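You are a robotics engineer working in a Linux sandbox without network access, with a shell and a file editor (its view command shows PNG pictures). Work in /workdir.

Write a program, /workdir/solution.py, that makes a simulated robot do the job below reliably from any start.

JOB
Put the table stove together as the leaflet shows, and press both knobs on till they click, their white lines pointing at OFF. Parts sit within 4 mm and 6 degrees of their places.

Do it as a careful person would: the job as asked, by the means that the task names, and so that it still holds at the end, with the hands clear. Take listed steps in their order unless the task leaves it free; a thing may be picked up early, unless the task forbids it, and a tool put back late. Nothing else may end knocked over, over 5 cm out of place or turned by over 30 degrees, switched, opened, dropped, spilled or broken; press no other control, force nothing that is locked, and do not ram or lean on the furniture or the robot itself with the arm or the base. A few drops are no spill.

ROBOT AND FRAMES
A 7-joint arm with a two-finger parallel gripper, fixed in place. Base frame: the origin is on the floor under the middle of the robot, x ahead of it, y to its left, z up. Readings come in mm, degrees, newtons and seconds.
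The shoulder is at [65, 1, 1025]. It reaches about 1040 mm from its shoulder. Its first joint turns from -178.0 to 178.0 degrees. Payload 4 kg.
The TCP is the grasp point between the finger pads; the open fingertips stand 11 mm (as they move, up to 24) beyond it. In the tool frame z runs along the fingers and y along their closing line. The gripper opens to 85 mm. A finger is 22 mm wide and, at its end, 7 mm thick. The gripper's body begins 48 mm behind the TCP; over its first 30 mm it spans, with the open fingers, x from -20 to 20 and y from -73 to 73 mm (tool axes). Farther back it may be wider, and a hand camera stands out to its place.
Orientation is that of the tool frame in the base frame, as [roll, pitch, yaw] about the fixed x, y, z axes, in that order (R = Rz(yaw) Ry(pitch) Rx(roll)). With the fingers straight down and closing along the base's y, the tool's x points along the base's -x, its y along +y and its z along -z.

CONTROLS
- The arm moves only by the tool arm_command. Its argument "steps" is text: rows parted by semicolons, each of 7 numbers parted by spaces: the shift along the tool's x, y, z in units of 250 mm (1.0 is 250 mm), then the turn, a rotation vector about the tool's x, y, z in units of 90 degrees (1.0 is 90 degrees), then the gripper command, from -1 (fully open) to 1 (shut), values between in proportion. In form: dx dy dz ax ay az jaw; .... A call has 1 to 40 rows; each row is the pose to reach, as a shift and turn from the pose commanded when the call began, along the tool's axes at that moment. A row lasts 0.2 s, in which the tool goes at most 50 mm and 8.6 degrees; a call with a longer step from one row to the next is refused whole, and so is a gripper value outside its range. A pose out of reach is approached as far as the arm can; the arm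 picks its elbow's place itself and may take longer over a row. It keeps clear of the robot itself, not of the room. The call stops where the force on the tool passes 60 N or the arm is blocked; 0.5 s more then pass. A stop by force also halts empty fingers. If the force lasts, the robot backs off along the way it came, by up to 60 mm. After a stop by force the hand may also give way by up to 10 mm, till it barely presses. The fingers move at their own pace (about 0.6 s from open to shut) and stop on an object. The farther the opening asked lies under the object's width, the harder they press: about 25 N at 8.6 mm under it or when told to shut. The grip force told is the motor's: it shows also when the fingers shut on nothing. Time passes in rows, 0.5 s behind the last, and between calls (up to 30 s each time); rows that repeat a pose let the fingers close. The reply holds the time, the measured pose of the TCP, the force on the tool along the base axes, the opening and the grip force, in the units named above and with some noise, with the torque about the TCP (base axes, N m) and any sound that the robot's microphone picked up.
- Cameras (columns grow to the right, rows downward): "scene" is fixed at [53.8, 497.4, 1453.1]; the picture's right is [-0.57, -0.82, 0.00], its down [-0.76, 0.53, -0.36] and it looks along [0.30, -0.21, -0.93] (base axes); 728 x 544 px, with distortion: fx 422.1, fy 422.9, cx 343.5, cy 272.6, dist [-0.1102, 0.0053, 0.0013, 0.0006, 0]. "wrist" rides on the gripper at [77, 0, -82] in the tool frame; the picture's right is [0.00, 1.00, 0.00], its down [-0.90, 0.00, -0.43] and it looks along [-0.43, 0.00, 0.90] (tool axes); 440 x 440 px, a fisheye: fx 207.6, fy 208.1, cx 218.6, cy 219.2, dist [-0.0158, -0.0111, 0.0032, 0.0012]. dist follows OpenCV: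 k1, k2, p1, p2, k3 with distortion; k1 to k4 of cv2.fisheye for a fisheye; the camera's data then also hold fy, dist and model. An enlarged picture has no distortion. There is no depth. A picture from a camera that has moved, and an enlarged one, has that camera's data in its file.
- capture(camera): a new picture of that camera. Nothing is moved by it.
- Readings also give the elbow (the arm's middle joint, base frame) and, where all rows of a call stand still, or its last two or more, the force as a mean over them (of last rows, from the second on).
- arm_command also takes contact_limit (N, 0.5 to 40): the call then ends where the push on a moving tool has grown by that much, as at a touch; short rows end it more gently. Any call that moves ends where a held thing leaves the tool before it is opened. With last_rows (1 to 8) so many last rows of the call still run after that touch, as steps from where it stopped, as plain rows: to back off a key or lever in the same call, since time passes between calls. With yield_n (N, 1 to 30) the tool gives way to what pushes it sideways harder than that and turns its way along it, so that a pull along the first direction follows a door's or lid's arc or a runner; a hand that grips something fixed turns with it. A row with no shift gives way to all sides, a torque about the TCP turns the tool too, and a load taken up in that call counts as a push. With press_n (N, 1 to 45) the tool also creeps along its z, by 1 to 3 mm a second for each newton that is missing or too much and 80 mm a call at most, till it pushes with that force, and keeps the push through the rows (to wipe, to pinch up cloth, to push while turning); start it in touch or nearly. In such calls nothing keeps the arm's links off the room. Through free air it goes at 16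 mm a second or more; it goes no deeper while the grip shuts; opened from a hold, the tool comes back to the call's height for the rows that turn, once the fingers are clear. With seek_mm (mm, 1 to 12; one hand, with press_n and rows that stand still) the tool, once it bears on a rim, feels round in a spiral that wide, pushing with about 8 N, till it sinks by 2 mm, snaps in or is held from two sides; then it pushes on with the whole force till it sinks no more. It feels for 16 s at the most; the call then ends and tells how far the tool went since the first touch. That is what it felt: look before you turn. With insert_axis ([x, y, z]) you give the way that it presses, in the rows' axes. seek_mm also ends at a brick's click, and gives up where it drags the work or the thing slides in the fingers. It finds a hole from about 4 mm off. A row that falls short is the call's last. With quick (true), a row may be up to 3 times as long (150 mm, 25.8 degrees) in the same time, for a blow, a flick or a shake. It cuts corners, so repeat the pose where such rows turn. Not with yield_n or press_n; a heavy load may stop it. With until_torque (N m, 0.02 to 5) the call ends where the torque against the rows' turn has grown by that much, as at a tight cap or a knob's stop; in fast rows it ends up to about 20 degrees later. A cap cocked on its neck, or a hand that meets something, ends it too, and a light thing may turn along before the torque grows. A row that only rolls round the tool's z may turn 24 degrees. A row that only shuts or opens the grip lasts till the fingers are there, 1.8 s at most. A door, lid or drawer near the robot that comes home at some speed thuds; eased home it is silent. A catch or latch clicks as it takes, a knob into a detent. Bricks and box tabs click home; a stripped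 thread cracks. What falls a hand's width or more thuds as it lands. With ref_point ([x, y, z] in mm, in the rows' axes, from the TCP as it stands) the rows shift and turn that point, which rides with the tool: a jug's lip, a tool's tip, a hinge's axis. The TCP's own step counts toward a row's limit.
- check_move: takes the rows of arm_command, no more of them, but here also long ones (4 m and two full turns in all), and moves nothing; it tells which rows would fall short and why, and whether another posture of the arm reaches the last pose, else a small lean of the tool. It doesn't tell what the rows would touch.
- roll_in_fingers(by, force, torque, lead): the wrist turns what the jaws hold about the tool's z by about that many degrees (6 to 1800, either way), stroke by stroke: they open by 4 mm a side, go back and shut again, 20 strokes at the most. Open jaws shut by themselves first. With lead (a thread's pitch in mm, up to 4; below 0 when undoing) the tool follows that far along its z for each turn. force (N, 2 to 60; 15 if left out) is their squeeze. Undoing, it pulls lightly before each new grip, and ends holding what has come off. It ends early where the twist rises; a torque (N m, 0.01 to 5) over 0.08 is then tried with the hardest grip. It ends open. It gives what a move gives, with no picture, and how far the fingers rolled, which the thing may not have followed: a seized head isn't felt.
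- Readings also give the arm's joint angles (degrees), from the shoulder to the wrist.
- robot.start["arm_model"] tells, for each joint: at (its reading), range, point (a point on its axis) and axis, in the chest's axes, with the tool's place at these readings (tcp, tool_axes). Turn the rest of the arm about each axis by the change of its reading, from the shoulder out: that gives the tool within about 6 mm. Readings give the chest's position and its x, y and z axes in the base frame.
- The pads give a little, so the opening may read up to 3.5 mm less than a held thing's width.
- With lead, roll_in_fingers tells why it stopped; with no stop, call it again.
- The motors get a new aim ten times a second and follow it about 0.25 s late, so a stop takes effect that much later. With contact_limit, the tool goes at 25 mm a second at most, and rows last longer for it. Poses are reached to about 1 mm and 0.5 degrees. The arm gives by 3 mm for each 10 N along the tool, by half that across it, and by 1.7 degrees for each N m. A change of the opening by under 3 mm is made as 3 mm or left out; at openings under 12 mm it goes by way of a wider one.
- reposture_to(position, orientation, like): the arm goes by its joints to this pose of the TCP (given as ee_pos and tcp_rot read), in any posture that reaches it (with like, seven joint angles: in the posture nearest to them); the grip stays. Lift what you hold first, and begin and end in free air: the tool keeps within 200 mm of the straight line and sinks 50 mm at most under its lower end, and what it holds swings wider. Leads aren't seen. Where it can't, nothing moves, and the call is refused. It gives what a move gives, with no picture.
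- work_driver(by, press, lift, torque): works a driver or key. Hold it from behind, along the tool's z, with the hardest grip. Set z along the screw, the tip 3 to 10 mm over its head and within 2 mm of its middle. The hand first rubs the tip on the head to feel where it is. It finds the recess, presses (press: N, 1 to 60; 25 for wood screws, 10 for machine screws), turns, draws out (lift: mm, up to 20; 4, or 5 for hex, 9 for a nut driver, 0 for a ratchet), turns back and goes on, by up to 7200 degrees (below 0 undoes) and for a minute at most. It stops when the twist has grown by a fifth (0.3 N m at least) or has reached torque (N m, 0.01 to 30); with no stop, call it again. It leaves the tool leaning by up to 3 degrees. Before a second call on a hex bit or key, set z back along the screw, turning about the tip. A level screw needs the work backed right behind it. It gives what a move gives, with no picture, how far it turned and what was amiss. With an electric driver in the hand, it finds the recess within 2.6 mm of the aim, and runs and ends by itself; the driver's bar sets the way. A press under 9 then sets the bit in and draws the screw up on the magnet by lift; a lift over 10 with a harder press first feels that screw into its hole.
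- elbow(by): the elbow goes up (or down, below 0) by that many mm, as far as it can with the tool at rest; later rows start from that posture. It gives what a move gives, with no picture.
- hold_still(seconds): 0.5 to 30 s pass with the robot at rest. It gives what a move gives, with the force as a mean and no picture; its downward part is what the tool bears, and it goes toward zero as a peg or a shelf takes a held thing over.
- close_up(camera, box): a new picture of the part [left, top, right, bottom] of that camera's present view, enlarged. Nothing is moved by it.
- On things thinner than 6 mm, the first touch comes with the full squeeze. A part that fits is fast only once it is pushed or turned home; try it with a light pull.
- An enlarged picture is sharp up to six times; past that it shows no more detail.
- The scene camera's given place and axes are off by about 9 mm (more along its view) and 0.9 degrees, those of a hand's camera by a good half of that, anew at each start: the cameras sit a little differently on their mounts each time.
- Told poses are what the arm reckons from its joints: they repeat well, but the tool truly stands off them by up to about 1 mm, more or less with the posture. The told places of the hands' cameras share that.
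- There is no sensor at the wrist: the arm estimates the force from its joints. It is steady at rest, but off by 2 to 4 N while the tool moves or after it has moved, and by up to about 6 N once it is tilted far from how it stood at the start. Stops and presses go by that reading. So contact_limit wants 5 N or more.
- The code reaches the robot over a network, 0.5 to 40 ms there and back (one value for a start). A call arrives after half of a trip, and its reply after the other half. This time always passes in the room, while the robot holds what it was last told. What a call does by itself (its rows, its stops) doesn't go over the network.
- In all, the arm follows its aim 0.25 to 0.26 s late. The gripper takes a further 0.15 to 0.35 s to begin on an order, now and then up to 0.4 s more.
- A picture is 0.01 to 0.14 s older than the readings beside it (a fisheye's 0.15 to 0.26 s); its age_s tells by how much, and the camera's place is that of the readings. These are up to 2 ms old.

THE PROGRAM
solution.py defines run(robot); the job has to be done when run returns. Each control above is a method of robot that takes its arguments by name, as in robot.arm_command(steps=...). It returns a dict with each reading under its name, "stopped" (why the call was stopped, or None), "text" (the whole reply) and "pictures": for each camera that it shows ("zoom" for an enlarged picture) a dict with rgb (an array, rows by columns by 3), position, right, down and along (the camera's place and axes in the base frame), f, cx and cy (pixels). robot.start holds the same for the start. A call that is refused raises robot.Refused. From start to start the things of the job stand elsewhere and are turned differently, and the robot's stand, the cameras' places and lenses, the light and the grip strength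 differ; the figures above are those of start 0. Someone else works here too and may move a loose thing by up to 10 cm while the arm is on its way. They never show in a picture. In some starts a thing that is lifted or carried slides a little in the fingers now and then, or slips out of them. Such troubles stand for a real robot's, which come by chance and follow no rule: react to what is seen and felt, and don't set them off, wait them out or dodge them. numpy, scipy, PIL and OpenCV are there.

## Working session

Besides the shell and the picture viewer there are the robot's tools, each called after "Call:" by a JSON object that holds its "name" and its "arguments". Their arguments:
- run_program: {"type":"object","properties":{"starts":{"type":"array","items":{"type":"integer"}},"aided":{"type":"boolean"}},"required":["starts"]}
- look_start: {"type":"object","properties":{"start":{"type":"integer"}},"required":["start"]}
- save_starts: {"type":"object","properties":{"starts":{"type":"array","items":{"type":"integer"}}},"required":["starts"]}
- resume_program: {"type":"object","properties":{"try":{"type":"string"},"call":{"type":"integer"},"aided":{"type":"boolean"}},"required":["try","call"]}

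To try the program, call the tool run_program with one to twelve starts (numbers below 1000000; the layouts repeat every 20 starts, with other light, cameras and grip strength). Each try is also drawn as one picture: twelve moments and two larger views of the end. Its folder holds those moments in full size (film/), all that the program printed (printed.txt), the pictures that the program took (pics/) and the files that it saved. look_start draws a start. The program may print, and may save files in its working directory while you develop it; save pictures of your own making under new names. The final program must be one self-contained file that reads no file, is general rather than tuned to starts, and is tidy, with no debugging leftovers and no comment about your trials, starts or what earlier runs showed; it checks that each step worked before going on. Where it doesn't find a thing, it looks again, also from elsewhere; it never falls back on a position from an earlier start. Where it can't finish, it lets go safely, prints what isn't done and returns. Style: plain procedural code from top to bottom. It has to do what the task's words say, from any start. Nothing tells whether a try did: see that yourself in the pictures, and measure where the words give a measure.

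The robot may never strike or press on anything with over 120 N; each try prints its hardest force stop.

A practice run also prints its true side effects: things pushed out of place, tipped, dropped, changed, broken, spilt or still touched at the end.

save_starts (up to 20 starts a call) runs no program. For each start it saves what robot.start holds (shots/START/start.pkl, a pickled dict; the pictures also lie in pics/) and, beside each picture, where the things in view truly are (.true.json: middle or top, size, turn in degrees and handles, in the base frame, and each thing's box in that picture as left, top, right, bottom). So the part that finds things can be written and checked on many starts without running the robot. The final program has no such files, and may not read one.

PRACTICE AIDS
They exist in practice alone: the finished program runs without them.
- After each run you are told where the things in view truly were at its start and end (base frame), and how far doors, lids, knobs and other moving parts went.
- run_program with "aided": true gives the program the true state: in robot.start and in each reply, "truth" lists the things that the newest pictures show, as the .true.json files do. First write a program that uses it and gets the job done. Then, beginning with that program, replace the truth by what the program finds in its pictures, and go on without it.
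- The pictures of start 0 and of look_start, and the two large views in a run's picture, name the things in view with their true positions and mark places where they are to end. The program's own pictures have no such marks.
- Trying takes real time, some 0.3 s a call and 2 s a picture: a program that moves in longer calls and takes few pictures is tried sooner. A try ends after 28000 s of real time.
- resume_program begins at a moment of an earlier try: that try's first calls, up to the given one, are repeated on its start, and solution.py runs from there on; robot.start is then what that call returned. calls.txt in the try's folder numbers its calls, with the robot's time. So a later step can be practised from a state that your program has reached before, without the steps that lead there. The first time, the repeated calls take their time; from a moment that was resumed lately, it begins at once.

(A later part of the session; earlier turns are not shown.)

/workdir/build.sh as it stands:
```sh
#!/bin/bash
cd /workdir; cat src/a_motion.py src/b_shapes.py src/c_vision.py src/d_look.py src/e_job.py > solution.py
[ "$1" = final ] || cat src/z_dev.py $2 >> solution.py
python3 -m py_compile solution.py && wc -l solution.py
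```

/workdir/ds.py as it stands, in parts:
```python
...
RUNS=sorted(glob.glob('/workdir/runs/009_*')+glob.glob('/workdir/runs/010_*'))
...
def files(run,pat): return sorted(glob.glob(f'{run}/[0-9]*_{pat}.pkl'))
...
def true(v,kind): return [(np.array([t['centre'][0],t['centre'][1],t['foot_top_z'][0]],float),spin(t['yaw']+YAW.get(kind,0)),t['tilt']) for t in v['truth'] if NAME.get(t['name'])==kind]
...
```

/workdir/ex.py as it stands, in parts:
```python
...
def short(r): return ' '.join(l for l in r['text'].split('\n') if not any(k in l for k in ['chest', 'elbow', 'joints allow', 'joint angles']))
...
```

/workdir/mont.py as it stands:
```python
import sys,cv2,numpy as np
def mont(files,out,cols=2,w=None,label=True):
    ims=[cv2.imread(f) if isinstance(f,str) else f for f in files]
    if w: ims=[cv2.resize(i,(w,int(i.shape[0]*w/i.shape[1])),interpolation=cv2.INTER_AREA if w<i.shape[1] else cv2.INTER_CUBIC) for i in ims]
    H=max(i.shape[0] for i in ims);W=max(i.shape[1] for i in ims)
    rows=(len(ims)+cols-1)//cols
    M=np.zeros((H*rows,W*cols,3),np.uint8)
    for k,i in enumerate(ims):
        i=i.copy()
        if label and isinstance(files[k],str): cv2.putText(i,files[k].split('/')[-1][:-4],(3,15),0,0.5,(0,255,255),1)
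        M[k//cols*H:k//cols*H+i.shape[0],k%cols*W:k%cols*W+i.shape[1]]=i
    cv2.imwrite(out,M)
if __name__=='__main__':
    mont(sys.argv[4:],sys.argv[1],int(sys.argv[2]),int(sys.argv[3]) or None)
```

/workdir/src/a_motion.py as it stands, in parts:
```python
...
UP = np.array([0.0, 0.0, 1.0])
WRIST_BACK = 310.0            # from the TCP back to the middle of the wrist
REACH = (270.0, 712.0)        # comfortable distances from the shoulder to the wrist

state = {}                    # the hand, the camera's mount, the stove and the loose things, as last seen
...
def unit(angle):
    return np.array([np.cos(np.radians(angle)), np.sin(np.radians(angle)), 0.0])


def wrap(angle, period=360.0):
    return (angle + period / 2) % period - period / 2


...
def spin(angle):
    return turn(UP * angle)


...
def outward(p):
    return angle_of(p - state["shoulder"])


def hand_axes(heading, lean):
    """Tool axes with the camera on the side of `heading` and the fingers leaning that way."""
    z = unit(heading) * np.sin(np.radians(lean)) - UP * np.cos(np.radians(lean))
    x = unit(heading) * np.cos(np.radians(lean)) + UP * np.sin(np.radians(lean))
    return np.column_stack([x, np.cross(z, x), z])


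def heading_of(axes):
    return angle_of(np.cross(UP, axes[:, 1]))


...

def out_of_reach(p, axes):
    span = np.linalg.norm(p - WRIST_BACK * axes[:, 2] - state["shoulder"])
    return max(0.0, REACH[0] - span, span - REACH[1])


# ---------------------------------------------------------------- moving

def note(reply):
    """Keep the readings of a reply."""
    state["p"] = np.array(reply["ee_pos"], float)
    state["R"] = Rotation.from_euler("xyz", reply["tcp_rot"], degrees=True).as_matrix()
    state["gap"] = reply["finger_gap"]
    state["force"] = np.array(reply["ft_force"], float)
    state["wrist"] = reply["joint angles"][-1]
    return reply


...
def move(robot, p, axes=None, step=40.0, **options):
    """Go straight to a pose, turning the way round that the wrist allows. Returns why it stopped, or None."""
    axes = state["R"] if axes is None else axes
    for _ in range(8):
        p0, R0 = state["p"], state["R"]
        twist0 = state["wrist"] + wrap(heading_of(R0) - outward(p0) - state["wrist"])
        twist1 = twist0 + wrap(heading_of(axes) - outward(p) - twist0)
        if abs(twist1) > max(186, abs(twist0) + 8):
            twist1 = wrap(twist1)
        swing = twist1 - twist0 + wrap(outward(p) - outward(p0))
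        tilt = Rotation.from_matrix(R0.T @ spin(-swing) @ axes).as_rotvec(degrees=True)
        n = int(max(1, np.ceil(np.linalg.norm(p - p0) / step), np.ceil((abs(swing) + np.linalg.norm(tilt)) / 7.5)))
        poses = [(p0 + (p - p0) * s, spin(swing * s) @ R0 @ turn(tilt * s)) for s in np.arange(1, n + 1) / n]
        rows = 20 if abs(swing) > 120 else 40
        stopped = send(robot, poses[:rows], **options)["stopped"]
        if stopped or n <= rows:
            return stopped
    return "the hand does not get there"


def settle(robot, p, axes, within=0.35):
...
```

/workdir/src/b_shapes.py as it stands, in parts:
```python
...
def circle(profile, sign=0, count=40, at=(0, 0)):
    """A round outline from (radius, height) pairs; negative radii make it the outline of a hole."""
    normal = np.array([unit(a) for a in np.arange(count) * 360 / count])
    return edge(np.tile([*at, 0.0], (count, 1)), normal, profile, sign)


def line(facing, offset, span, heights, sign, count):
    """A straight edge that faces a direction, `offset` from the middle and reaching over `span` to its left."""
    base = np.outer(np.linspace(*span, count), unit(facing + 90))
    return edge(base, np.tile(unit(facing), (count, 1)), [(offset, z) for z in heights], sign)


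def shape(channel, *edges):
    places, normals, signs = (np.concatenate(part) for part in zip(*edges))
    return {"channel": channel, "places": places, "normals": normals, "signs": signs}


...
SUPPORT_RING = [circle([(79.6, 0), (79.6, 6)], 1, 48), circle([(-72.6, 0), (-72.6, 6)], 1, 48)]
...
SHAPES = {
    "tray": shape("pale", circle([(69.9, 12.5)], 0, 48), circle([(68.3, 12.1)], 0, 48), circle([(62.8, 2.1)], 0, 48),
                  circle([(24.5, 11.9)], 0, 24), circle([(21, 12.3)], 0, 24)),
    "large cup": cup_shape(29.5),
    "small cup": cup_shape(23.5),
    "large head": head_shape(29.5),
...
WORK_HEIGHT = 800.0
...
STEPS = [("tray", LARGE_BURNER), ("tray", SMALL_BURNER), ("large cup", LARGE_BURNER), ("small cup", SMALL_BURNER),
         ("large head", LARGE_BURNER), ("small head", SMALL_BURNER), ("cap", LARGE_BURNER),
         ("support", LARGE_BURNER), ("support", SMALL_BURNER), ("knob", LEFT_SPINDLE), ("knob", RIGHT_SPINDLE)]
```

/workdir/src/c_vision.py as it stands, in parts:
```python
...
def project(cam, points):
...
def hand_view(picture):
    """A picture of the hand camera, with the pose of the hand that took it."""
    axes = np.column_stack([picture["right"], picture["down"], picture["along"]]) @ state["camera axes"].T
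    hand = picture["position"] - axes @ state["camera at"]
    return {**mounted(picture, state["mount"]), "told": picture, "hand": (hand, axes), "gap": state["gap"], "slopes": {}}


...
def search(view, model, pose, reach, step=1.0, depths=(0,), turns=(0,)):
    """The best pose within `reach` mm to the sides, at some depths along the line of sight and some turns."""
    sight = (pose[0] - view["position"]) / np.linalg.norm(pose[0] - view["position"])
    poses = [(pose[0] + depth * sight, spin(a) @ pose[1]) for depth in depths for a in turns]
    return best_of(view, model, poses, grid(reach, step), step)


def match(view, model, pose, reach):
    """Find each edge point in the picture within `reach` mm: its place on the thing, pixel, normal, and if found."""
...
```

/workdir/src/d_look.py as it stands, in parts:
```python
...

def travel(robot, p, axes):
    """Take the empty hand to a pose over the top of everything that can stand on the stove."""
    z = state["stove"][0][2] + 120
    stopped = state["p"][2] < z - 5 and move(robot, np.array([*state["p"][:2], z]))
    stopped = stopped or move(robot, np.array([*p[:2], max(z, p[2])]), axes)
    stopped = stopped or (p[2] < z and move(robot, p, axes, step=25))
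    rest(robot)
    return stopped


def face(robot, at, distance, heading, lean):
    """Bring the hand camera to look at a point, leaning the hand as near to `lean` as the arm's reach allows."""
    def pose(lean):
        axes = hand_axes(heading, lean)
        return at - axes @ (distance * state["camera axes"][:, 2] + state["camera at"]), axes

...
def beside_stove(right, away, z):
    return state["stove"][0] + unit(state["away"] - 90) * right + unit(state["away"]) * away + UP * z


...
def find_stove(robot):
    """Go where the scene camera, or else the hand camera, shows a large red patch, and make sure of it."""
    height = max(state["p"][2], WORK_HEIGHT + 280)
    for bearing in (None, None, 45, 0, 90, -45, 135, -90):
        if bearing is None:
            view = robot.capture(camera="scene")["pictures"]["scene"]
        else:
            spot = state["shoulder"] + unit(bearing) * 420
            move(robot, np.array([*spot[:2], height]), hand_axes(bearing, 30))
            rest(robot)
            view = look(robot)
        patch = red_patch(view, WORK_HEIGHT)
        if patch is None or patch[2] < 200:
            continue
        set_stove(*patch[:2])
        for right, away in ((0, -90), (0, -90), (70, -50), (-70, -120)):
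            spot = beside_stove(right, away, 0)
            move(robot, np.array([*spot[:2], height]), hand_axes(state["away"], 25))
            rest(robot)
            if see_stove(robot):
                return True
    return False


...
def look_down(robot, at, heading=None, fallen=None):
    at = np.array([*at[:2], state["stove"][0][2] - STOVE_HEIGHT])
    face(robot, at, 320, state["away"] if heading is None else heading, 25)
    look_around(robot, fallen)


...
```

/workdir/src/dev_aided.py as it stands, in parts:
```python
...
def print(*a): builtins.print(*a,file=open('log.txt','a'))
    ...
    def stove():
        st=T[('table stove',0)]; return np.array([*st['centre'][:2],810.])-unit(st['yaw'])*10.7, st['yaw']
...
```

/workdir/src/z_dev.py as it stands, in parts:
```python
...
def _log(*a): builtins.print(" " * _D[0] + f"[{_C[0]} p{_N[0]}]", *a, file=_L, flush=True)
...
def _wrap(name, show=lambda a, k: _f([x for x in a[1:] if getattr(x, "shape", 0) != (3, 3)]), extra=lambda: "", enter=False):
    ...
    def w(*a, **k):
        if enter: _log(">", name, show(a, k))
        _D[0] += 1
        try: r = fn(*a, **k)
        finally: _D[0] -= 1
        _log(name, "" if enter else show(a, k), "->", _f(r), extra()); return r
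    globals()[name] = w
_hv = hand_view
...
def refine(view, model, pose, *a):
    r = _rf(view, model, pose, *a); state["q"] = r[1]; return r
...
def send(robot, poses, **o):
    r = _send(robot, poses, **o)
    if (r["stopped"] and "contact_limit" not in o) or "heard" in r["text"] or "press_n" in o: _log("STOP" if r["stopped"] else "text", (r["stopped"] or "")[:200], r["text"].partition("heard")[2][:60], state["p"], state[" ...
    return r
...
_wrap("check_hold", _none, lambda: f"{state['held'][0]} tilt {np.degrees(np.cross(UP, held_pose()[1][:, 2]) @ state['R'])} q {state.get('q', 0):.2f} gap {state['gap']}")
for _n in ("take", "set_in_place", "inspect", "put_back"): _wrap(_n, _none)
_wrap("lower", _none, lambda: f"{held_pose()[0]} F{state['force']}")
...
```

```bash
cd /workdir && cut -c1-260 runs/011_start24/log.txt | head -42; echo ......; cut -c1-230 runs/011_start34/log.txt | grep -v look_around | sed -n '5,34p;100,135p'
```

```text
[7 p3] see_stove () -> True [438.2 453.  819.8]y-46.1t0.0
[41 p21] calibrate () -> True [438.  454.2 809.6]y-46.1t0.0 [-4.62, 0.16, 9.74, 0.17, 0.48, -0.06]
[44 p22] look_around  -> None cap[190, 308]0.78 large head[244, 359]0.76 large cup[153, 460]0.63
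[47 p23] look_around  -> None cap[190, 307]0.78 large head[245, 360]0.75 large cup[154, 459]0.64
[50 p24] look_around  -> None cap[190, 308]0.84 knob[322, 220]0.81 small head[367, 160]0.78 large head[244, 358]0.78 small cup[440, 100]0.68 large cup[155, 460]0.66 knob[237, 245]0.63
[53 p25] look_around  -> None cap[190, 308]0.84 small head[371, 157]0.79 large head[244, 358]0.78 large cup[155, 460]0.66 small cup[441, 101]0.66 knob[237, 245]0.63 knob[322, 220]0.62 tray[636, -25]0.62
[56 p26] look_around  -> None cap[190, 308]0.84 small head[371, 157]0.79 large head[244, 358]0.78 support[757, 170]0.75 large cup[155, 460]0.66 small cup[441, 101]0.66 knob[237, 245]0.63 knob[322, 220]0.62 tray[636, -25]0.62
[56 p26] > fit_part (tray (-135.00 29.70) 2)
 [56 p26] plan_grip  -> (28.91 0 61.87) 
 [60 p27] look_around  -> None cap[190, 308]0.84 small head[371, 157]0.79 large head[244, 358]0.78 support[757, 170]0.75 large cup[155, 460]0.66 small cup[441, 101]0.66 tray[637, -24]0.63 knob[237, 245]0.63 knob[322, 220]0.62
 [61 p28] measure (tray [636.1 -25.1 739.6]y0.0t0.0 12) -> ([635.4 -25.5 739.4]y-0.0t0.2 0.91) 
 [61 p28] plan_grip  -> (28.91 0 61.87) 
  [65 p29] measure (tray [635.4 -25.5 739.4]y-0.0t0.2 4) -> ([635.5 -25.6 739.2]y2.0t0.2 0.93) 
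  [73 p30] check_hold  -> True [ 0.5 -0.5 24.6] tilt [ 0.1 -0.3 -0. ] q 0.89 gap 49.6
 [73 p30] take  -> True 
  [77 p31] check_hold  -> True [ 0.8 -0.1 24.5] tilt [ 0.2  0.5 -0. ] q 0.93 gap 49.6
  [78 p32] measure (large tube [365.8 572.  809.6]y-46.1t0.0 6) -> ([367.4 570.  811. ]y-46.1t0.0 0.00) 
  [82 p33] check_hold  -> True [ 0.7 -0.  24.7] tilt [ 0.2  0.6 -0. ] q 0.95 gap 49.6
  [83 p34] measure (large tube [365.8 572.  809.6]y-46.1t0.0 31) -> ([366.9 569.5 811. ]y-46.1t0.0 0.00) 
 [83 p34] set_in_place  -> False 
 [89 p34] put_back  -> None 
 [93 p35] look_around  -> None cap[190, 308]0.84 small head[371, 157]0.79 large head[244, 358]0.78 support[757, 170]0.75 small cup[440, 102]0.68 large cup[155, 460]0.66 tray[636, -23]0.64 knob[237, 245]0.63 knob[322, 220]0.62
 [93 p35] plan_grip  -> (28.91 0 61.87) 
 [97 p36] look_around  -> None cap[190, 308]0.84 small head[371, 157]0.79 large head[244, 358]0.78 support[757, 170]0.75 small cup[440, 102]0.68 large cup[155, 460]0.66 tray[637, -23]0.64 knob[237, 245]0.63 knob[322, 220]0.62
 [98 p37] measure (tray [636.  -22.9 739.6]y0.0t0.0 12) -> ([636.3 -23.5 739.5]y-0.0t0.2 0.93) 
 [98 p37] plan_grip  -> (28.91 0 61.87) 
  [102 p38] measure (tray [636.3 -23.5 739.5]y-0.0t0.2 4) -> ([636.3 -23.5 739.2]y-0.0t0.1 0.94) 
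  [111 p39] check_hold  -> True [-0.2 -0.3 25. ] tilt [-0.   0.2  0. ] q 0.90 gap 49.2
 [111 p39] take  -> True 
  [115 p40] check_hold  -> True [-0.1 -0.1 25.1] tilt [ 0.4  0.5 -0. ] q 0.88 gap 49.2
  [116 p41] measure (large tube [365.8 572.  809.6]y-46.1t0.0 6) -> ([367.4 570.  811. ]y-46.1t0.0 0.00) 
  [120 p42] check_hold  -> True [-0.3 -0.3 25. ] tilt [ 0.5  0.5 -0. ] q 0.93 gap 49.2
  [121 p43] measure (large tube [365.8 572.  809.6]y-46.1t0.0 31) -> ([366.9 569.5 811. ]y-46.1t0.0 0.00) 
 [121 p43] set_in_place  -> False 
 [127 p43] put_back  -> None 
 [131 p44] look_around  -> None cap[190, 308]0.84 small head[371, 157]0.79 large head[244, 358]0.78 support[757, 170]0.75 small cup[440, 102]0.66 large cup[155, 460]0.66 tray[636, -23]0.64 knob[237, 245]0.63 knob[322, 220]0.62
 [131 p44] plan_grip  -> (28.91 0 61.87) 
 [135 p45] look_around  -> None cap[190, 308]0.84 small head[371, 157]0.79 large head[244, 358]0.78 support[757, 170]0.75 small cup[440, 102]0.66 large cup[155, 460]0.66 knob[237, 245]0.63 tray[637, -22]0.62 knob[322, 220]0.62
 [136 p46] measure (tray [635.9 -22.8 739.6]y0.0t0.0 12) -> ([636.3 -23.2 739.2]y-0.0t0.2 0.91) 
 [136 p46] plan_grip  -> (28.91 0 61.87) 
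  [140 p47] measure (tray [636.3 -23.2 739.2]y-0.0t0.2 4) -> ([635.8 -23.4 739.3]y-2.0t0.1 0.96) 
  [150 p48] check_hold  -> True [ 0.1 -0.4 24.6] tilt [-0.   0.1 -0. ] q 0.89 gap 48.8
......
 [66 p28] measure (tray [-21.3 709.8 739.9]y0.0t0.0 12) -> ([-20.8 710.3 739.6]y-0.0t0.1 0.89) 
 [66 p28] plan_grip  -> (91.35 15 66.67) 
  [70 p29] measure (tray [-20.8 710.3 739.6]y-0.0t0.1 4) -> ([-20.6 710.2 739.4]y-2.0t0.2 0.90) 
  [81 p30] check_hold  -> True [-1.2  0.3 27.7] tilt [ 0.  -0.2  0. ] q 0.81 gap 49.5
 [81 p30] take  -> True 
  [85 p31] check_hold  -> True [-1.   0.7 27.6] tilt [-0.1  0.5 -0. ] q 0.97 gap 49.5
  [86 p32] measure (large tube [364.1 705.6 809.9]y-43.7t0.0 6) -> ([364.3 705.7 809.1]y-43.7t0.0 1.00) 
  [92 p32] lower  -> 0.44 [364.4 705.6 809.5] F[0.7 0.1 0.7]
 [92 p32] set_in_place  -> True 
  [96 p33] measure (tray [364.1 705.6 809.9]y-43.7t0.0 8) -> ([364.1 705.7 809.8]y-40.7t0.0 0.98) 
 [96 p33] inspect  -> (<tray [364.1 705.7 809.8]y-40.7t0.0 s0.98> True) 
[96 p33] fit_part  -> True 
[96 p33] > fit_part (tray (135.00 29.70) 1)
 [96 p33] plan_grip  -> (16.35 6 46.10) 
 [102 p35] measure (tray [708.1 116.9 739.9]y0.0t0.0 12) -> ([710.3 113.7 739.9]y-0.0t0.1 0.92) 
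 [102 p35] plan_grip  -> (16.35 6 46.10) 
  [106 p36] measure (tray [710.3 113.7 739.9]y-0.0t0.1 4) -> ([710.4 113.8 739.8]y-2.0t0.1 0.89) 
  [113 p37] check_hold  -> True [-0.6  1.1 25.4] tilt [ 0.1 -0.2  0. ] q 0.87 gap 47.9
 [113 p37] take  -> True 
  [117 p38] check_hold  -> True [-0.9  0.5 25.2] tilt [-0.3  0.3 -0. ] q 0.95 gap 47.9
  [118 p39] measure (small tube [559.5 519.2 809.9]y-43.7t0.0 6) -> ([559.6 519.3 809.8]y-43.7t0.0 1.00) 
  [124 p39] lower  -> 0.19 [559.9 520.2 810. ] F[ 0.2 -1.   1.1]
 [124 p39] set_in_place  -> True 
  [128 p40] measure (tray [559.5 519.2 809.9]y-43.7t0.0 8) -> ([560.  519.8 809.8]y-40.7t0.1 0.96) 
 [128 p40] inspect  -> (<tray [560.  519.8 809.8]y-40.7t0.1 s0.96> True) 
[128 p40] fit_part  -> True 
[128 p40] > fit_part (large cup (-135.00 29.70) 1)
 [128 p40] plan_grip  -> (76.35 15 66.67) 
 [134 p42] measure (large cup [124.1 550.9 739.9]y0.0t0.0 12) -> ([123.8 548.9 739.4]y-0.0t0.4 0.98) 
 [134 p42] plan_grip  -> (76.35 15 66.67) 
[299 p75] fit_part  -> True 
[299 p75] > fit_part (support (-135.00 29.70) 2)
 [299 p75] plan_grip  -> (111.00 30 91.35) 
 [304 p77] measure (support [164.2 872.9 739.9]y21.0t0.0 12) -> ([163.5 872.  739.4]y20.6t0.3 0.86) 
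 [304 p77] plan_grip  -> (110.58 30 91.35) 
  [308 p78] measure (support [163.5 872.  739.4]y20.6t0.3 4) -> ([163.6 872.  740. ]y20.6t0.4 0.82) 
  [316 p79] check_hold  -> True [16.8  0.  91.4] tilt [0.  0.2 0. ] q 0.83 gap 5.0
 [316 p79] take  -> True 
  [320 p80] check_hold  -> True [16.9  0.1 91.4] tilt [-0.1 -0.2 -0. ] q 0.82 gap 5.0
  [321 p81] measure (tray [364.1 705.6 809.9]y-43.7t0.0 6) -> ([363.9 705.8 810.2]y-43.7t0.0 0.77) 
  [327 p81] lower  -> -0.22 [364.4 706.  809.9] F[ 2.2  0.5 -1.5]
 [327 p81] set_in_place  -> True 
  [331 p82] measure (support [364.1 705.6 809.9]y1.3t0.0 8) -> ([363.8 706.7 813.9]y0.8t0.7 0.58) 
 [331 p82] inspect  -> (<support [363.8 706.7 813.9]y0.8t0.7 s0.58> False) 
 [331 p82] plan_grip  -> (90.81 12 91.35) 
 [335 p84] measure (support [363.8 706.7 813.9]y0.8t0.7 12) -> ([363.8 705.8 814. ]y0.8t0.4 0.59) 
 [335 p84] plan_grip  -> (51.00 33 91.35) 
 [340 p86] measure (support [886.2 326.  739.9]y51.0t0.0 12) -> ([886.1 324.2 739.6]y51.1t0.3 0.79) 
 [340 p86] plan_grip  -> (51.05 33 91.35) 
  [344 p87] measure (support [886.1 324.2 739.6]y51.1t0.3 4) -> ([886.6 324.4 739.8]y51.1t0.4 0.80) 
  [355 p88] check_hold  -> True [13.2  0.6 91.3] tilt [-0.1  0.7 -0.1] q 0.81 gap 5.0
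 [355 p88] take  -> True 
  [359 p89] check_hold  -> True [13.4  0.1 90.8] tilt [ 0.1 -0.2  0.1] q 0.82 gap 5.0
  [360 p90] measure (tray [364.1 705.6 809.9]y-43.7t0.0 6) -> ([363.8 706.1 810. ]y-43.7t0.0 0.69) 
  [362 p90] lower  -> None [363.6 707.7 874.5] F[ 1.1 -1.8 -0.7]
  [367 p91] check_hold  -> True [13.1  0.3 91. ] tilt [-0.  -0.2 -0. ] q 0.81 gap 5.0
  [368 p92] measure (tray [364.1 705.6 809.9]y-43.7t0.0 6) -> ([364.  706.  810.1]y-43.7t0.0 0.69) 
  [370 p92] lower  -> None [364.5 707.7 874.2] F[ 0.9  0.7 -2. ]
  [375 p93] check_hold  -> True [13.4  0.2 90.9] tilt [ 0.1 -0.1  0. ] q 0.81 gap 5.0
  [376 p94] measure (tray [364.1 705.6 809.9]y-43.7t0.0 6) -> ([364.  706.  810.2]y-43.7t0.0 0.71) 
  [378 p94] lower  -> None [363.9 706.9 874.2] F[ 2.3  1.3 -1.7]
 [379 p94] set_in_place  -> False 
 [386 p94] put_back  -> None 
 [390 p95] plan_grip  -> (51.00 33 91.35) 
 [395 p97] measure (support [887.5 327.3 739.9]y51.0t0.0 12) -> ([887.2 326.1 739.6]y51.3t0.3 0.81) 
 [395 p97] plan_grip  -> (51.33 33 91.35) 
```

```bash
cd /workdir && cat > dv.py <<'E'
import pickle,glob,os,sys
exec(''.join(open('/workdir/src/'+f).read() for f in ['a_motion.py','b_shapes.py','c_vision.py','d_look.py','e_job.py']))
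np.set_printoptions(precision=2,suppress=True,linewidth=170)
from mont import mont
def load(run,n):
    q=pickle.load(open(f'{run}/v{n:03d}.pkl','rb')); state.update(q['state']); t=q['told']; t['rgb']=cv2.imread(f'{run}/v{n:03d}.jpg')[...,::-1].copy(); return hand_view(t)
def draw(v,model,pose,z=1,im=None):
    if im is None: im=cv2.resize(v['rgb'][...,::-1],None,fx=z,fy=z,interpolation=cv2.INTER_CUBIC)
    local,uv,ac,found,sc=match(v,model,pose,0.6)
    for u,f in zip(project(v,pose[0]+local@pose[1].T),found): cv2.circle(im,tuple(int(round(((a+.5)*z-.5)*16)) for a in u),16,(0,255,0) if f else (0,0,255),-1,cv2.LINE_AA,4)
    return im
if __name__=='__main__':
    fs=[]
    for a in sys.argv[2:]:
        if '_' in a: run='runs/'+a
        else: fs.append(f'{run}/v{int(a):03d}.jpg')
    mont(fs,'v/m.png',int(sys.argv[1]),440)
E
python3 dv.py 3 011_start24 22 23 32 34 011_start34 82 32
```

```text
(no output)
```

View /workdir/v/m.png

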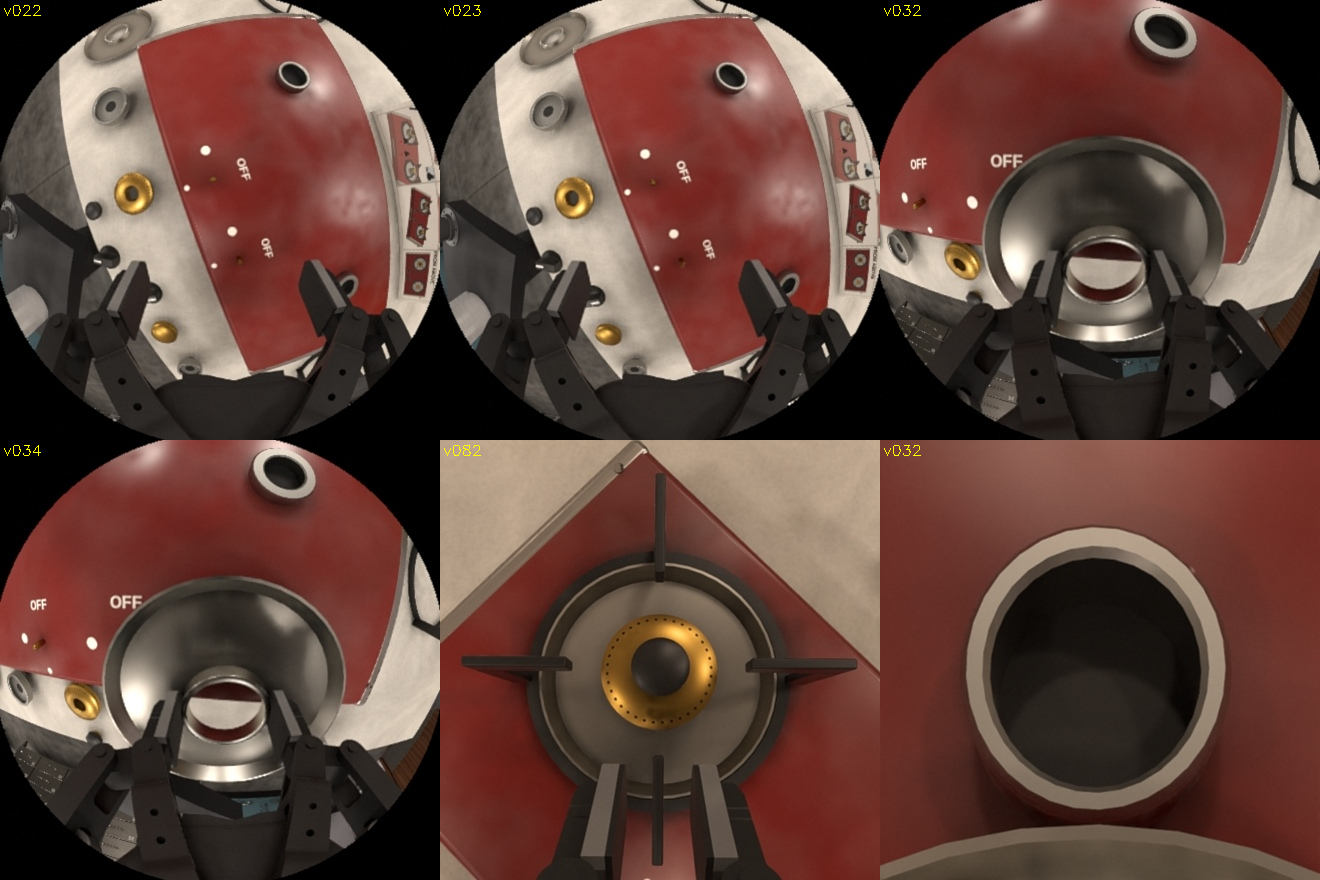

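```bash
cd /workdir && python3 - <<'E'
s=open('src/z_dev.py').read()
s=s.replace("    return r\n_none","    if not r['stopped'] and np.linalg.norm(state['p'] - poses[-1][0]) > 6 and 'press_n' not in o: _log('SHORT', poses[-1][0], state['p'], r['joint angles'], r['text'][:330])\n    return r\n_none")
open('src/z_dev.py','w').write(s)
open('v/short.py','w').write('''
STEPS[:] = []
''')
E
./build.sh dev v/short.py
```

```text
1045 solution.py
```

Call:
{"name": "run_program", "arguments": {"starts": [24]}}

```text
start 24: the program ran to its end; ended at 49 s after 58 calls; force stops 0; side effects: none; picture: runs/012_start24/film.png
truly, at the start (base frame, mm): table stove middle [444.0, 445.0, 782.0], turned -46.0 degrees; drip tray middle [51.0, 601.0, 746.0], turned 122.0 degrees; large burner cup middle [153.0, 458.0, 756.0], turned 62.0 degrees; large burner head middle [243.0, 357.0, 749.0], turned -69.0 degrees; pan support middle [304.0, 848.0, 772.0], turned -40.0 degrees; drip tray middle [635.0, -26.0, 746.0], turned -27.0 degrees; small burner cup middle [440.0, 99.0, 756.0], turned 87.0 degrees; small burner head middle [368.0, 156.0, 749.0], turned -31.0 degrees; pan support middle [755.0, 168.0, 772.0], turned -30.0 degrees; simmer cap middle [190.0, 305.0, 749.0], turned -48.0 degrees; stove knob middle [236.0, 243.0, 753.0], turned 110.0 degrees; stove knob middle [320.0, 218.0, 753.0], turned -50.0 degrees
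truly, at the end (base frame, mm): table stove middle [444.0, 445.0, 782.0], turned -46.0 degrees; drip tray middle [51.0, 601.0, 746.0], turned 122.0 degrees; large burner cup middle [153.0, 458.0, 756.0], turned 62.0 degrees; large burner head middle [243.0, 357.0, 749.0], turned -69.0 degrees; pan support middle [304.0, 848.0, 772.0], turned -40.0 degrees; drip tray middle [635.0, -26.0, 746.0], turned -27.0 degrees; small burner head middle [368.0, 156.0, 749.0], turned -31.0 degrees; pan support middle [755.0, 168.0, 772.0], turned -30.0 degrees; simmer cap middle [190.0, 305.0, 749.0], turned -48.0 degrees; stove knob middle [236.0, 243.0, 753.0], turned 110.0 degrees; stove knob middle [320.0, 218.0, 753.0], turned -50.0 degrees
The stove is put together, with both knobs at OFF.
```

```bash
cd /workdir && cut -c1-520 runs/012_start24/log.txt | grep -v look_around
```

```text
[7 p3] see_stove () -> True [438.2 452.9 820.1]y-46.1t0.0
 [8 p3] SHORT [370.4 389.5 943.9] [372.1 382.  989.3] [175.4, -39.5, 91.2, 110.4, 64.9, 60.2, -63.5] t: 8.8
ee_pos: [372.1, 382.0, 989.3]
tcp_rot: [-179.9, -25.3, 43.6]
ft_force: [1.5, -0.1, -0.1]
moment: [0.0, 0.16, -0.07]
finger_gap: 85.2
grip_force: 0.0
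joint angles: [175.4, -39.5, 91.2, 110.4, 64.9, 60.2, -63.5]
elbow: [323.0, -9.1, 1354.0]
out of reach, approached as far as the arm can: row 4 (row 4: joint 1 at its end (1 
 [13 p6] SHORT [379.7 394.2 952.5] [378.2 390.  965.6] [175.2, -39.6, 93.9, 125.3, 92.6, 51.3, -89.8] t: 11.3
ee_pos: [378.2, 390.0, 965.6]
tcp_rot: [-179.8, -39.1, 43.8]
ft_force: [1.8, 1.3, -1.5]
moment: [-0.13, 0.14, -0.06]
finger_gap: 85.2
grip_force: 0.1
joint angles: [175.2, -39.6, 93.9, 125.3, 92.6, 51.3, -89.8]
elbow: [324.0, -9.9, 1352.9]
out of reach, approached as far as the arm can: row 3 (row 3: joint 1 at its end (
 [18 p9] SHORT [345.  360.5 930.1] [375.7 386.7 962.6] [175.3, -42.5, 91.2, 122.4, 86.6, 55.6, -84.0] t: 13.3
ee_pos: [375.7, 386.7, 962.6]
tcp_rot: [-179.6, -35.2, 43.3]
ft_force: [2.4, 1.9, -1.6]
moment: [-0.3, 0.21, -0.17]
finger_gap: 85.2
grip_force: 0.1
joint angles: [175.3, -42.5, 91.2, 122.4, 86.6, 55.6, -84.0]
elbow: [340.0, -11.0, 1339.0]
out of reach, approached as far as the arm can: row 1 (row 1: joint 1 at its end (
 [19 p9] SHORT [345.  360.5 907.8] [375.  385.5 961.8] [175.3, -42.8, 91.0, 121.6, 84.8, 56.0, -82.2] t: 14.0
ee_pos: [375.0, 385.5, 961.8]
tcp_rot: [-179.5, -34.1, 43.2]
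ft_force: [2.6, 2.7, -2.2]
moment: [-0.32, 0.2, -0.04]
finger_gap: 85.2
grip_force: 0.1
joint angles: [175.3, -42.8, 91.0, 121.6, 84.8, 56.0, -82.2]
elbow: [341.2, -10.9, 1338.0]
out of reach, approached as far as the arm can: row 1 (row 1: joint 1 at its end (
 [24 p12] SHORT [357.7 380.7 930.2] [376.  385.6 962.8] [175.4, -42.6, 91.2, 121.4, 84.6, 56.2, -82.6] t: 15.9
ee_pos: [376.0, 385.6, 962.8]
tcp_rot: [-179.5, -34.1, 42.7]
ft_force: [2.4, 2.2, -1.3]
moment: [-0.27, 0.11, -0.25]
finger_gap: 85.2
grip_force: 0.0
joint angles: [175.4, -42.6, 91.2, 121.4, 84.6, 56.2, -82.6]
elbow: [340.0, -11.1, 1339.0]
out of reach, approached as far as the arm can: row 1 (row 1: joint 1 at its end 
 [25 p12] SHORT [357.7 380.7 909.3] [377.  385.5 962.7] [175.7, -42.5, 91.4, 121.2, 84.6, 56.3, -83.1] t: 16.7
ee_pos: [377.0, 385.5, 962.7]
tcp_rot: [-179.5, -34.1, 42.2]
ft_force: [1.8, 1.1, -1.5]
moment: [-0.11, 0.06, -0.12]
finger_gap: 85.2
grip_force: 0.1
joint angles: [175.7, -42.5, 91.4, 121.2, 84.6, 56.3, -83.1]
elbow: [339.8, -9.0, 1338.9]
out of reach, approached as far as the arm can: row 1 (row 1: joint 1 at its end (
 [30 p15] SHORT [361.3 372.4 930. ] [365.2 375.1 938.2] [175.4, -56.4, 92.0, 97.7, 50.3, 69.5, 23.4] t: 21.1
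ee_pos: [365.2, 375.1, 938.2]
tcp_rot: [-179.7, -15.9, 112.6]
ft_force: [-0.3, 0.0, -0.5]
moment: [-0.13, 0.04, -0.17]
finger_gap: 85.2
grip_force: 0.1
joint angles: [175.4, -56.4, 92.0, 97.7, 50.3, 69.5, 23.4]
elbow: [407.1, -15.9, 1262.9]
out of reach, approached as far as the arm can: row 13 (row 13: joint 1 at its en
 [31 p15] SHORT [361.3 372.4 909.1] [365.2 374.8 937.5] [175.4, -56.0, 92.6, 97.6, 49.8, 69.1, 24.3] t: 21.8
ee_pos: [365.2, 374.8, 937.5]
tcp_rot: [-179.8, -15.9, 113.0]
ft_force: [-0.1, -0.4, -0.6]
moment: [-0.1, 0.08, -0.04]
finger_gap: 85.2
grip_force: 0.1
joint angles: [175.4, -56.0, 92.6, 97.6, 49.8, 69.1, 24.3]
elbow: [405.0, -14.9, 1265.2]
out of reach, approached as far as the arm can: row 1 (row 1: joint 1 at its end 
 [36 p18] SHORT [328.8 354.1 930. ] [365.9 374.2 937.5] [175.3, -54.8, 94.0, 97.8, 48.5, 67.8, 25.9] t: 23.7
ee_pos: [365.9, 374.2, 937.5]
tcp_rot: [180.0, -15.9, 113.5]
ft_force: [-0.5, -0.3, -1.0]
moment: [-0.02, 0.0, -0.06]
finger_gap: 85.2
grip_force: 0.0
joint angles: [175.3, -54.8, 94.0, 97.8, 48.5, 67.8, 25.9]
elbow: [400.0, -15.9, 1271.9]
out of reach, approached as far as the arm can: row 1 (row 1: joint 1 at its end (
 [37 p18] SHORT [328.8 354.1 927. ] [366.1 373.6 937.4] [175.2, -55.0, 93.8, 97.7, 48.5, 68.0, 26.4] t: 24.4
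ee_pos: [366.1, 373.6, 937.4]
tcp_rot: [180.0, -15.9, 114.0]
ft_force: [0.4, 0.2, -1.2]
moment: [-0.06, 0.14, -0.12]
finger_gap: 85.2
grip_force: 0.0
joint angles: [175.2, -55.0, 93.8, 97.7, 48.5, 68.0, 26.4]
elbow: [401.0, -15.8, 1271.1]
out of reach, approached as far as the arm can: row 1 (row 1: joint 1 at its end (1
[41 p21] calibrate () -> True [437.8 454.1 810. ]y-46.1t0.0 [-4.8, 0.1, 9.2, 0.11, 0.5, -0.04]
[42 p21] SHORT [157.  685.3 953.7] [365.7 374.7 938.6] [175.4, -55.0, 93.8, 97.5, 48.4, 68.2, 26.4] t: 26.4
ee_pos: [365.7, 374.7, 938.6]
tcp_rot: [180.0, -15.9, 114.0]
ft_force: [0.3, 0.7, -0.9]
moment: [-0.13, 0.08, -0.11]
finger_gap: 85.2
grip_force: 0.1
joint angles: [175.4, -55.0, 93.8, 97.5, 48.4, 68.2, 26.4]
elbow: [400.7, -15.1, 1272.1]
out of reach, approached as far as the arm can: row 1 (row 1: joint 1 at its end (1
[45 p22] SHORT [ 15.6 507.8 953.7] [361.3 376.6 938.9] [175.3, -54.2, 93.9, 98.8, 48.7, 66.7, 24.4] t: 28.9
ee_pos: [361.3, 376.6, 938.9]
tcp_rot: [179.4, -16.1, 113.0]
ft_force: [0.3, 0.1, -0.6]
moment: [-0.02, 0.21, -0.1]
finger_gap: 85.2
grip_force: 0.1
joint angles: [175.3, -54.2, 93.9, 98.8, 48.7, 66.7, 24.4]
elbow: [397.0, -16.1, 1275.9]
out of reach, approached as far as the arm can: row 1 (row 1: joint 1 at its end (1 
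[57 p26] SHORT [ 370.4  391.1 1003.7] [ 374.9  385.2 1002.3] [175.4, -37.5, 92.2, 107.9, 61.5, 60.2, -59.6] t: 47.9
ee_pos: [374.9, 385.2, 1002.3]
tcp_rot: [179.8, -25.1, 44.0]
ft_force: [1.9, 0.4, -1.5]
moment: [-0.09, 0.12, -0.05]
finger_gap: 85.2
grip_force: 0.0
joint angles: [175.4, -37.5, 92.2, 107.9, 61.5, 60.2, -59.6]
elbow: [311.0, -8.0, 1363.1]
out of reach, approached as far as the arm can: row 10 (row 10: joint 1 at its end
[58 p26] END 48.9 cpu 6
```

```bash
cd /workdir && python3 - <<'E'
s=open('src/a_motion.py').read()
s=s.replace('''REACH = (270.0''','''UPPER_ARM, FOREARM = 421.0, 314.0
REACH = (270.0''')
i=s.index('def out_of_reach'); j=s.index('# ---------------------------------------------------------------- moving')
s=s[:i]+'''def out_of_reach(p, axes):
    """By how much a pose is too far, too near, or sets the upper arm upright, where the elbow may swing round."""
    wrist = p - WRIST_BACK * axes[:, 2] - state["shoulder"]
    span = np.linalg.norm(wrist)
    bend = np.arccos(np.clip((UPPER_ARM ** 2 + span ** 2 - FOREARM ** 2) / (2 * UPPER_ARM * span), -1, 1))
    slant = np.degrees(np.arccos(wrist[2] / span) - bend)
    return max(0.0, REACH[0] - span, span - REACH[1]) + 3 * max(0.0, 9 - slant)


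'''+s[j:]
s=s.replace('''    state["wrist"] = reply["joint angles"][-1]''','''    state["joints"] = reply["joint angles"]''')
s=s.replace('''twist0 = state["wrist"] + wrap(heading_of(R0) - outward(p0) - state["wrist"])''','''twist0 = state["joints"][6] + wrap(heading_of(R0) - outward(p0) - state["joints"][6])''')
s=s.replace('''        stopped = send(robot, poses[:rows], **options)["stopped"]
        if stopped or n <= rows:
            return stopped
''','''        stopped = send(robot, poses[:rows], **options)["stopped"]
        if not stopped and np.linalg.norm(state["p"] - poses[:rows][-1][0]) > 6:
            stopped = "the arm falls short"
        if stopped or n <= rows:
            return stopped
''')
open('src/a_motion.py','w').write(s)

s=open('src/d_look.py').read()
s=s.replace('''def travel(robot, p, axes):
    """Take the empty hand to a pose over the top of everything that can stand on the stove."""
    z =''','''def unwind(robot):
    """If the elbow has swung round so that joints near their ends, put the arm back into its plain posture."""
    if abs(state["joints"][2]) > 55:
        p = beside_stove(0, -100, 260)
        move(robot, np.array([*state["p"][:2], p[2]]))
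        angles = Rotation.from_matrix(hand_axes(state["away"], 0)).as_euler("xyz", degrees=True)
        note(robot.reposture_to(position=p.tolist(), orientation=angles.tolist(), like=[outward(p), 25, 0, 70, 0, 85, 0]))


def travel(robot, p, axes):
    """Take the empty hand to a pose over the top of everything that can stand on the stove."""
    unwind(robot)
    z =''')
s=s.replace('''    height = max(state["p"][2], WORK_HEIGHT + 280)
''','')
s=s.replace('''            spot = state["shoulder"] + unit(bearing) * 420
            move(robot, np.array([*spot[:2], height]), hand_axes(bearing, 30))''','''            move(robot, state["shoulder"] + unit(bearing) * 550 + UP * 50, hand_axes(bearing, 20))''')
s=s.replace('''((0, -90), (0, -90), (70, -50), (-70, -120)):
            spot = beside_stove(right, away, 0)
            move(robot, np.array([*spot[:2], height]), hand_axes(state["away"], 25))
''','''((0, -70), (0, -70), (70, -40), (-70, -100)):
            spot = beside_stove(right, away, 0)
            move(robot, np.array([*spot[:2], WORK_HEIGHT + 250]), hand_axes(state["away"], 12))
''')
s=s.replace('''    face(robot, at, 320, state["away"] if heading is None else heading, 25)
''','''    face(robot, at + UP * 310, 0, state["away"] if heading is None else heading, 15)
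''')
open('src/d_look.py','w').write(s)
s=open('src/z_dev.py').read()
s=s.replace("r['text'][:330])","r['text'].partition('elbow')[2][25:200])\n    builtins.print(_C[0], r['joint angles'], state['p'], file=open('joints.txt', 'a'))")
s=s.replace('for _n in ("take",','_uw = unwind\ndef unwind(robot):\n    q = state["joints"]; _uw(robot)\n    if q != state["joints"]: _log("UNWOUND", q, state["joints"])\nfor _n in ("take",')
open('src/z_dev.py','w').write(s)
E
cat > t_sup.py <<'E'
from ds import *
def arm(a,n=8): return [line(a+90,2.4,(-86,-45),(56,63.3),1,n),line(a-90,2.4,(45,86),(56,63.3),1,n),line(a,89.9,(-1,1),(63.3,),1,3),line(a+180,-42,(-1,1),(56,63.3),1,3)]
M={'outer':shape('red',SUPPORT_RING[0],*[e for a in (0,90,180,270) for e in arm(a)]),'now':SHAPES['support']}
for name,m in M.items():
  for tag in ('near','last','lift','over','done'):
    E=[]
    for run in RUNS:
        for f in files(run,tag+'_pan_support'):
            v=load(f); c=v['hand'][0]; p,R,tilt=min(true(v,'support'),key=lambda t:np.linalg.norm(t[0]-c))
            if np.linalg.norm((p-c)[:2])>120 or tilt>1: continue
            pose=search(v,m,(p,R),2.1,0.7,depths=(-3,0,3)); pose,q=refine(v,m,pose,(4,4,2,3,3,3))
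            e=spin(-heading_of(v['hand'][1]))@(pose[0]-p); E.append([*e,np.degrees(np.arccos(pose[1][2,2])),q])
    E=np.array(E); print(name,tag,np.median(E,0),E.std(0),abs(E).max(0)[2:4],E[:,4].min().round(2))
E
python3 t_sup.py
```

```text
outer near [ 0.18  0.37 -0.57  0.3   0.84] [0.89 0.94 0.85 0.19 0.04] [2.26 1.  ] 0.76
outer last [ 0.43  0.17 -0.4   0.34  0.82] [0.88 1.08 0.65 0.25 0.07] [2.08 1.27] 0.63
outer lift [ 0.36  0.16 -0.01  0.41  0.75] [0.88 0.9  0.98 0.33 0.04] [2.38 1.58] 0.69
outer over [-0.06  0.66  0.72  0.46  0.71] [0.89 1.07 0.97 0.27 0.03] [3.23 0.98] 0.63
outer done [ 0.02  0.37 -0.24  0.26  0.76] [1.04 0.91 0.65 0.16 0.04] [1.38 0.8 ] 0.67
now near [ 0.15  0.35 -0.66  0.26  0.85] [0.91 0.94 0.86 0.15 0.04] [2.3  0.76] 0.81
now last [ 0.33  0.17 -0.53  0.3   0.86] [0.9  1.08 0.64 0.19 0.04] [2.16 0.96] 0.77
now lift [0.33 0.18 0.59 0.5  0.82] [0.84 0.95 0.99 0.38 0.04] [2.65 1.69] 0.76
now over [-0.    0.59  0.74  0.43  0.81] [0.88 1.1  0.99 0.24 0.02] [3.27 0.86] 0.79
now done [0.51 0.6  3.58 0.87 0.61] [0.95 1.2  2.   0.51 0.04] [5.39 1.74] 0.53
```

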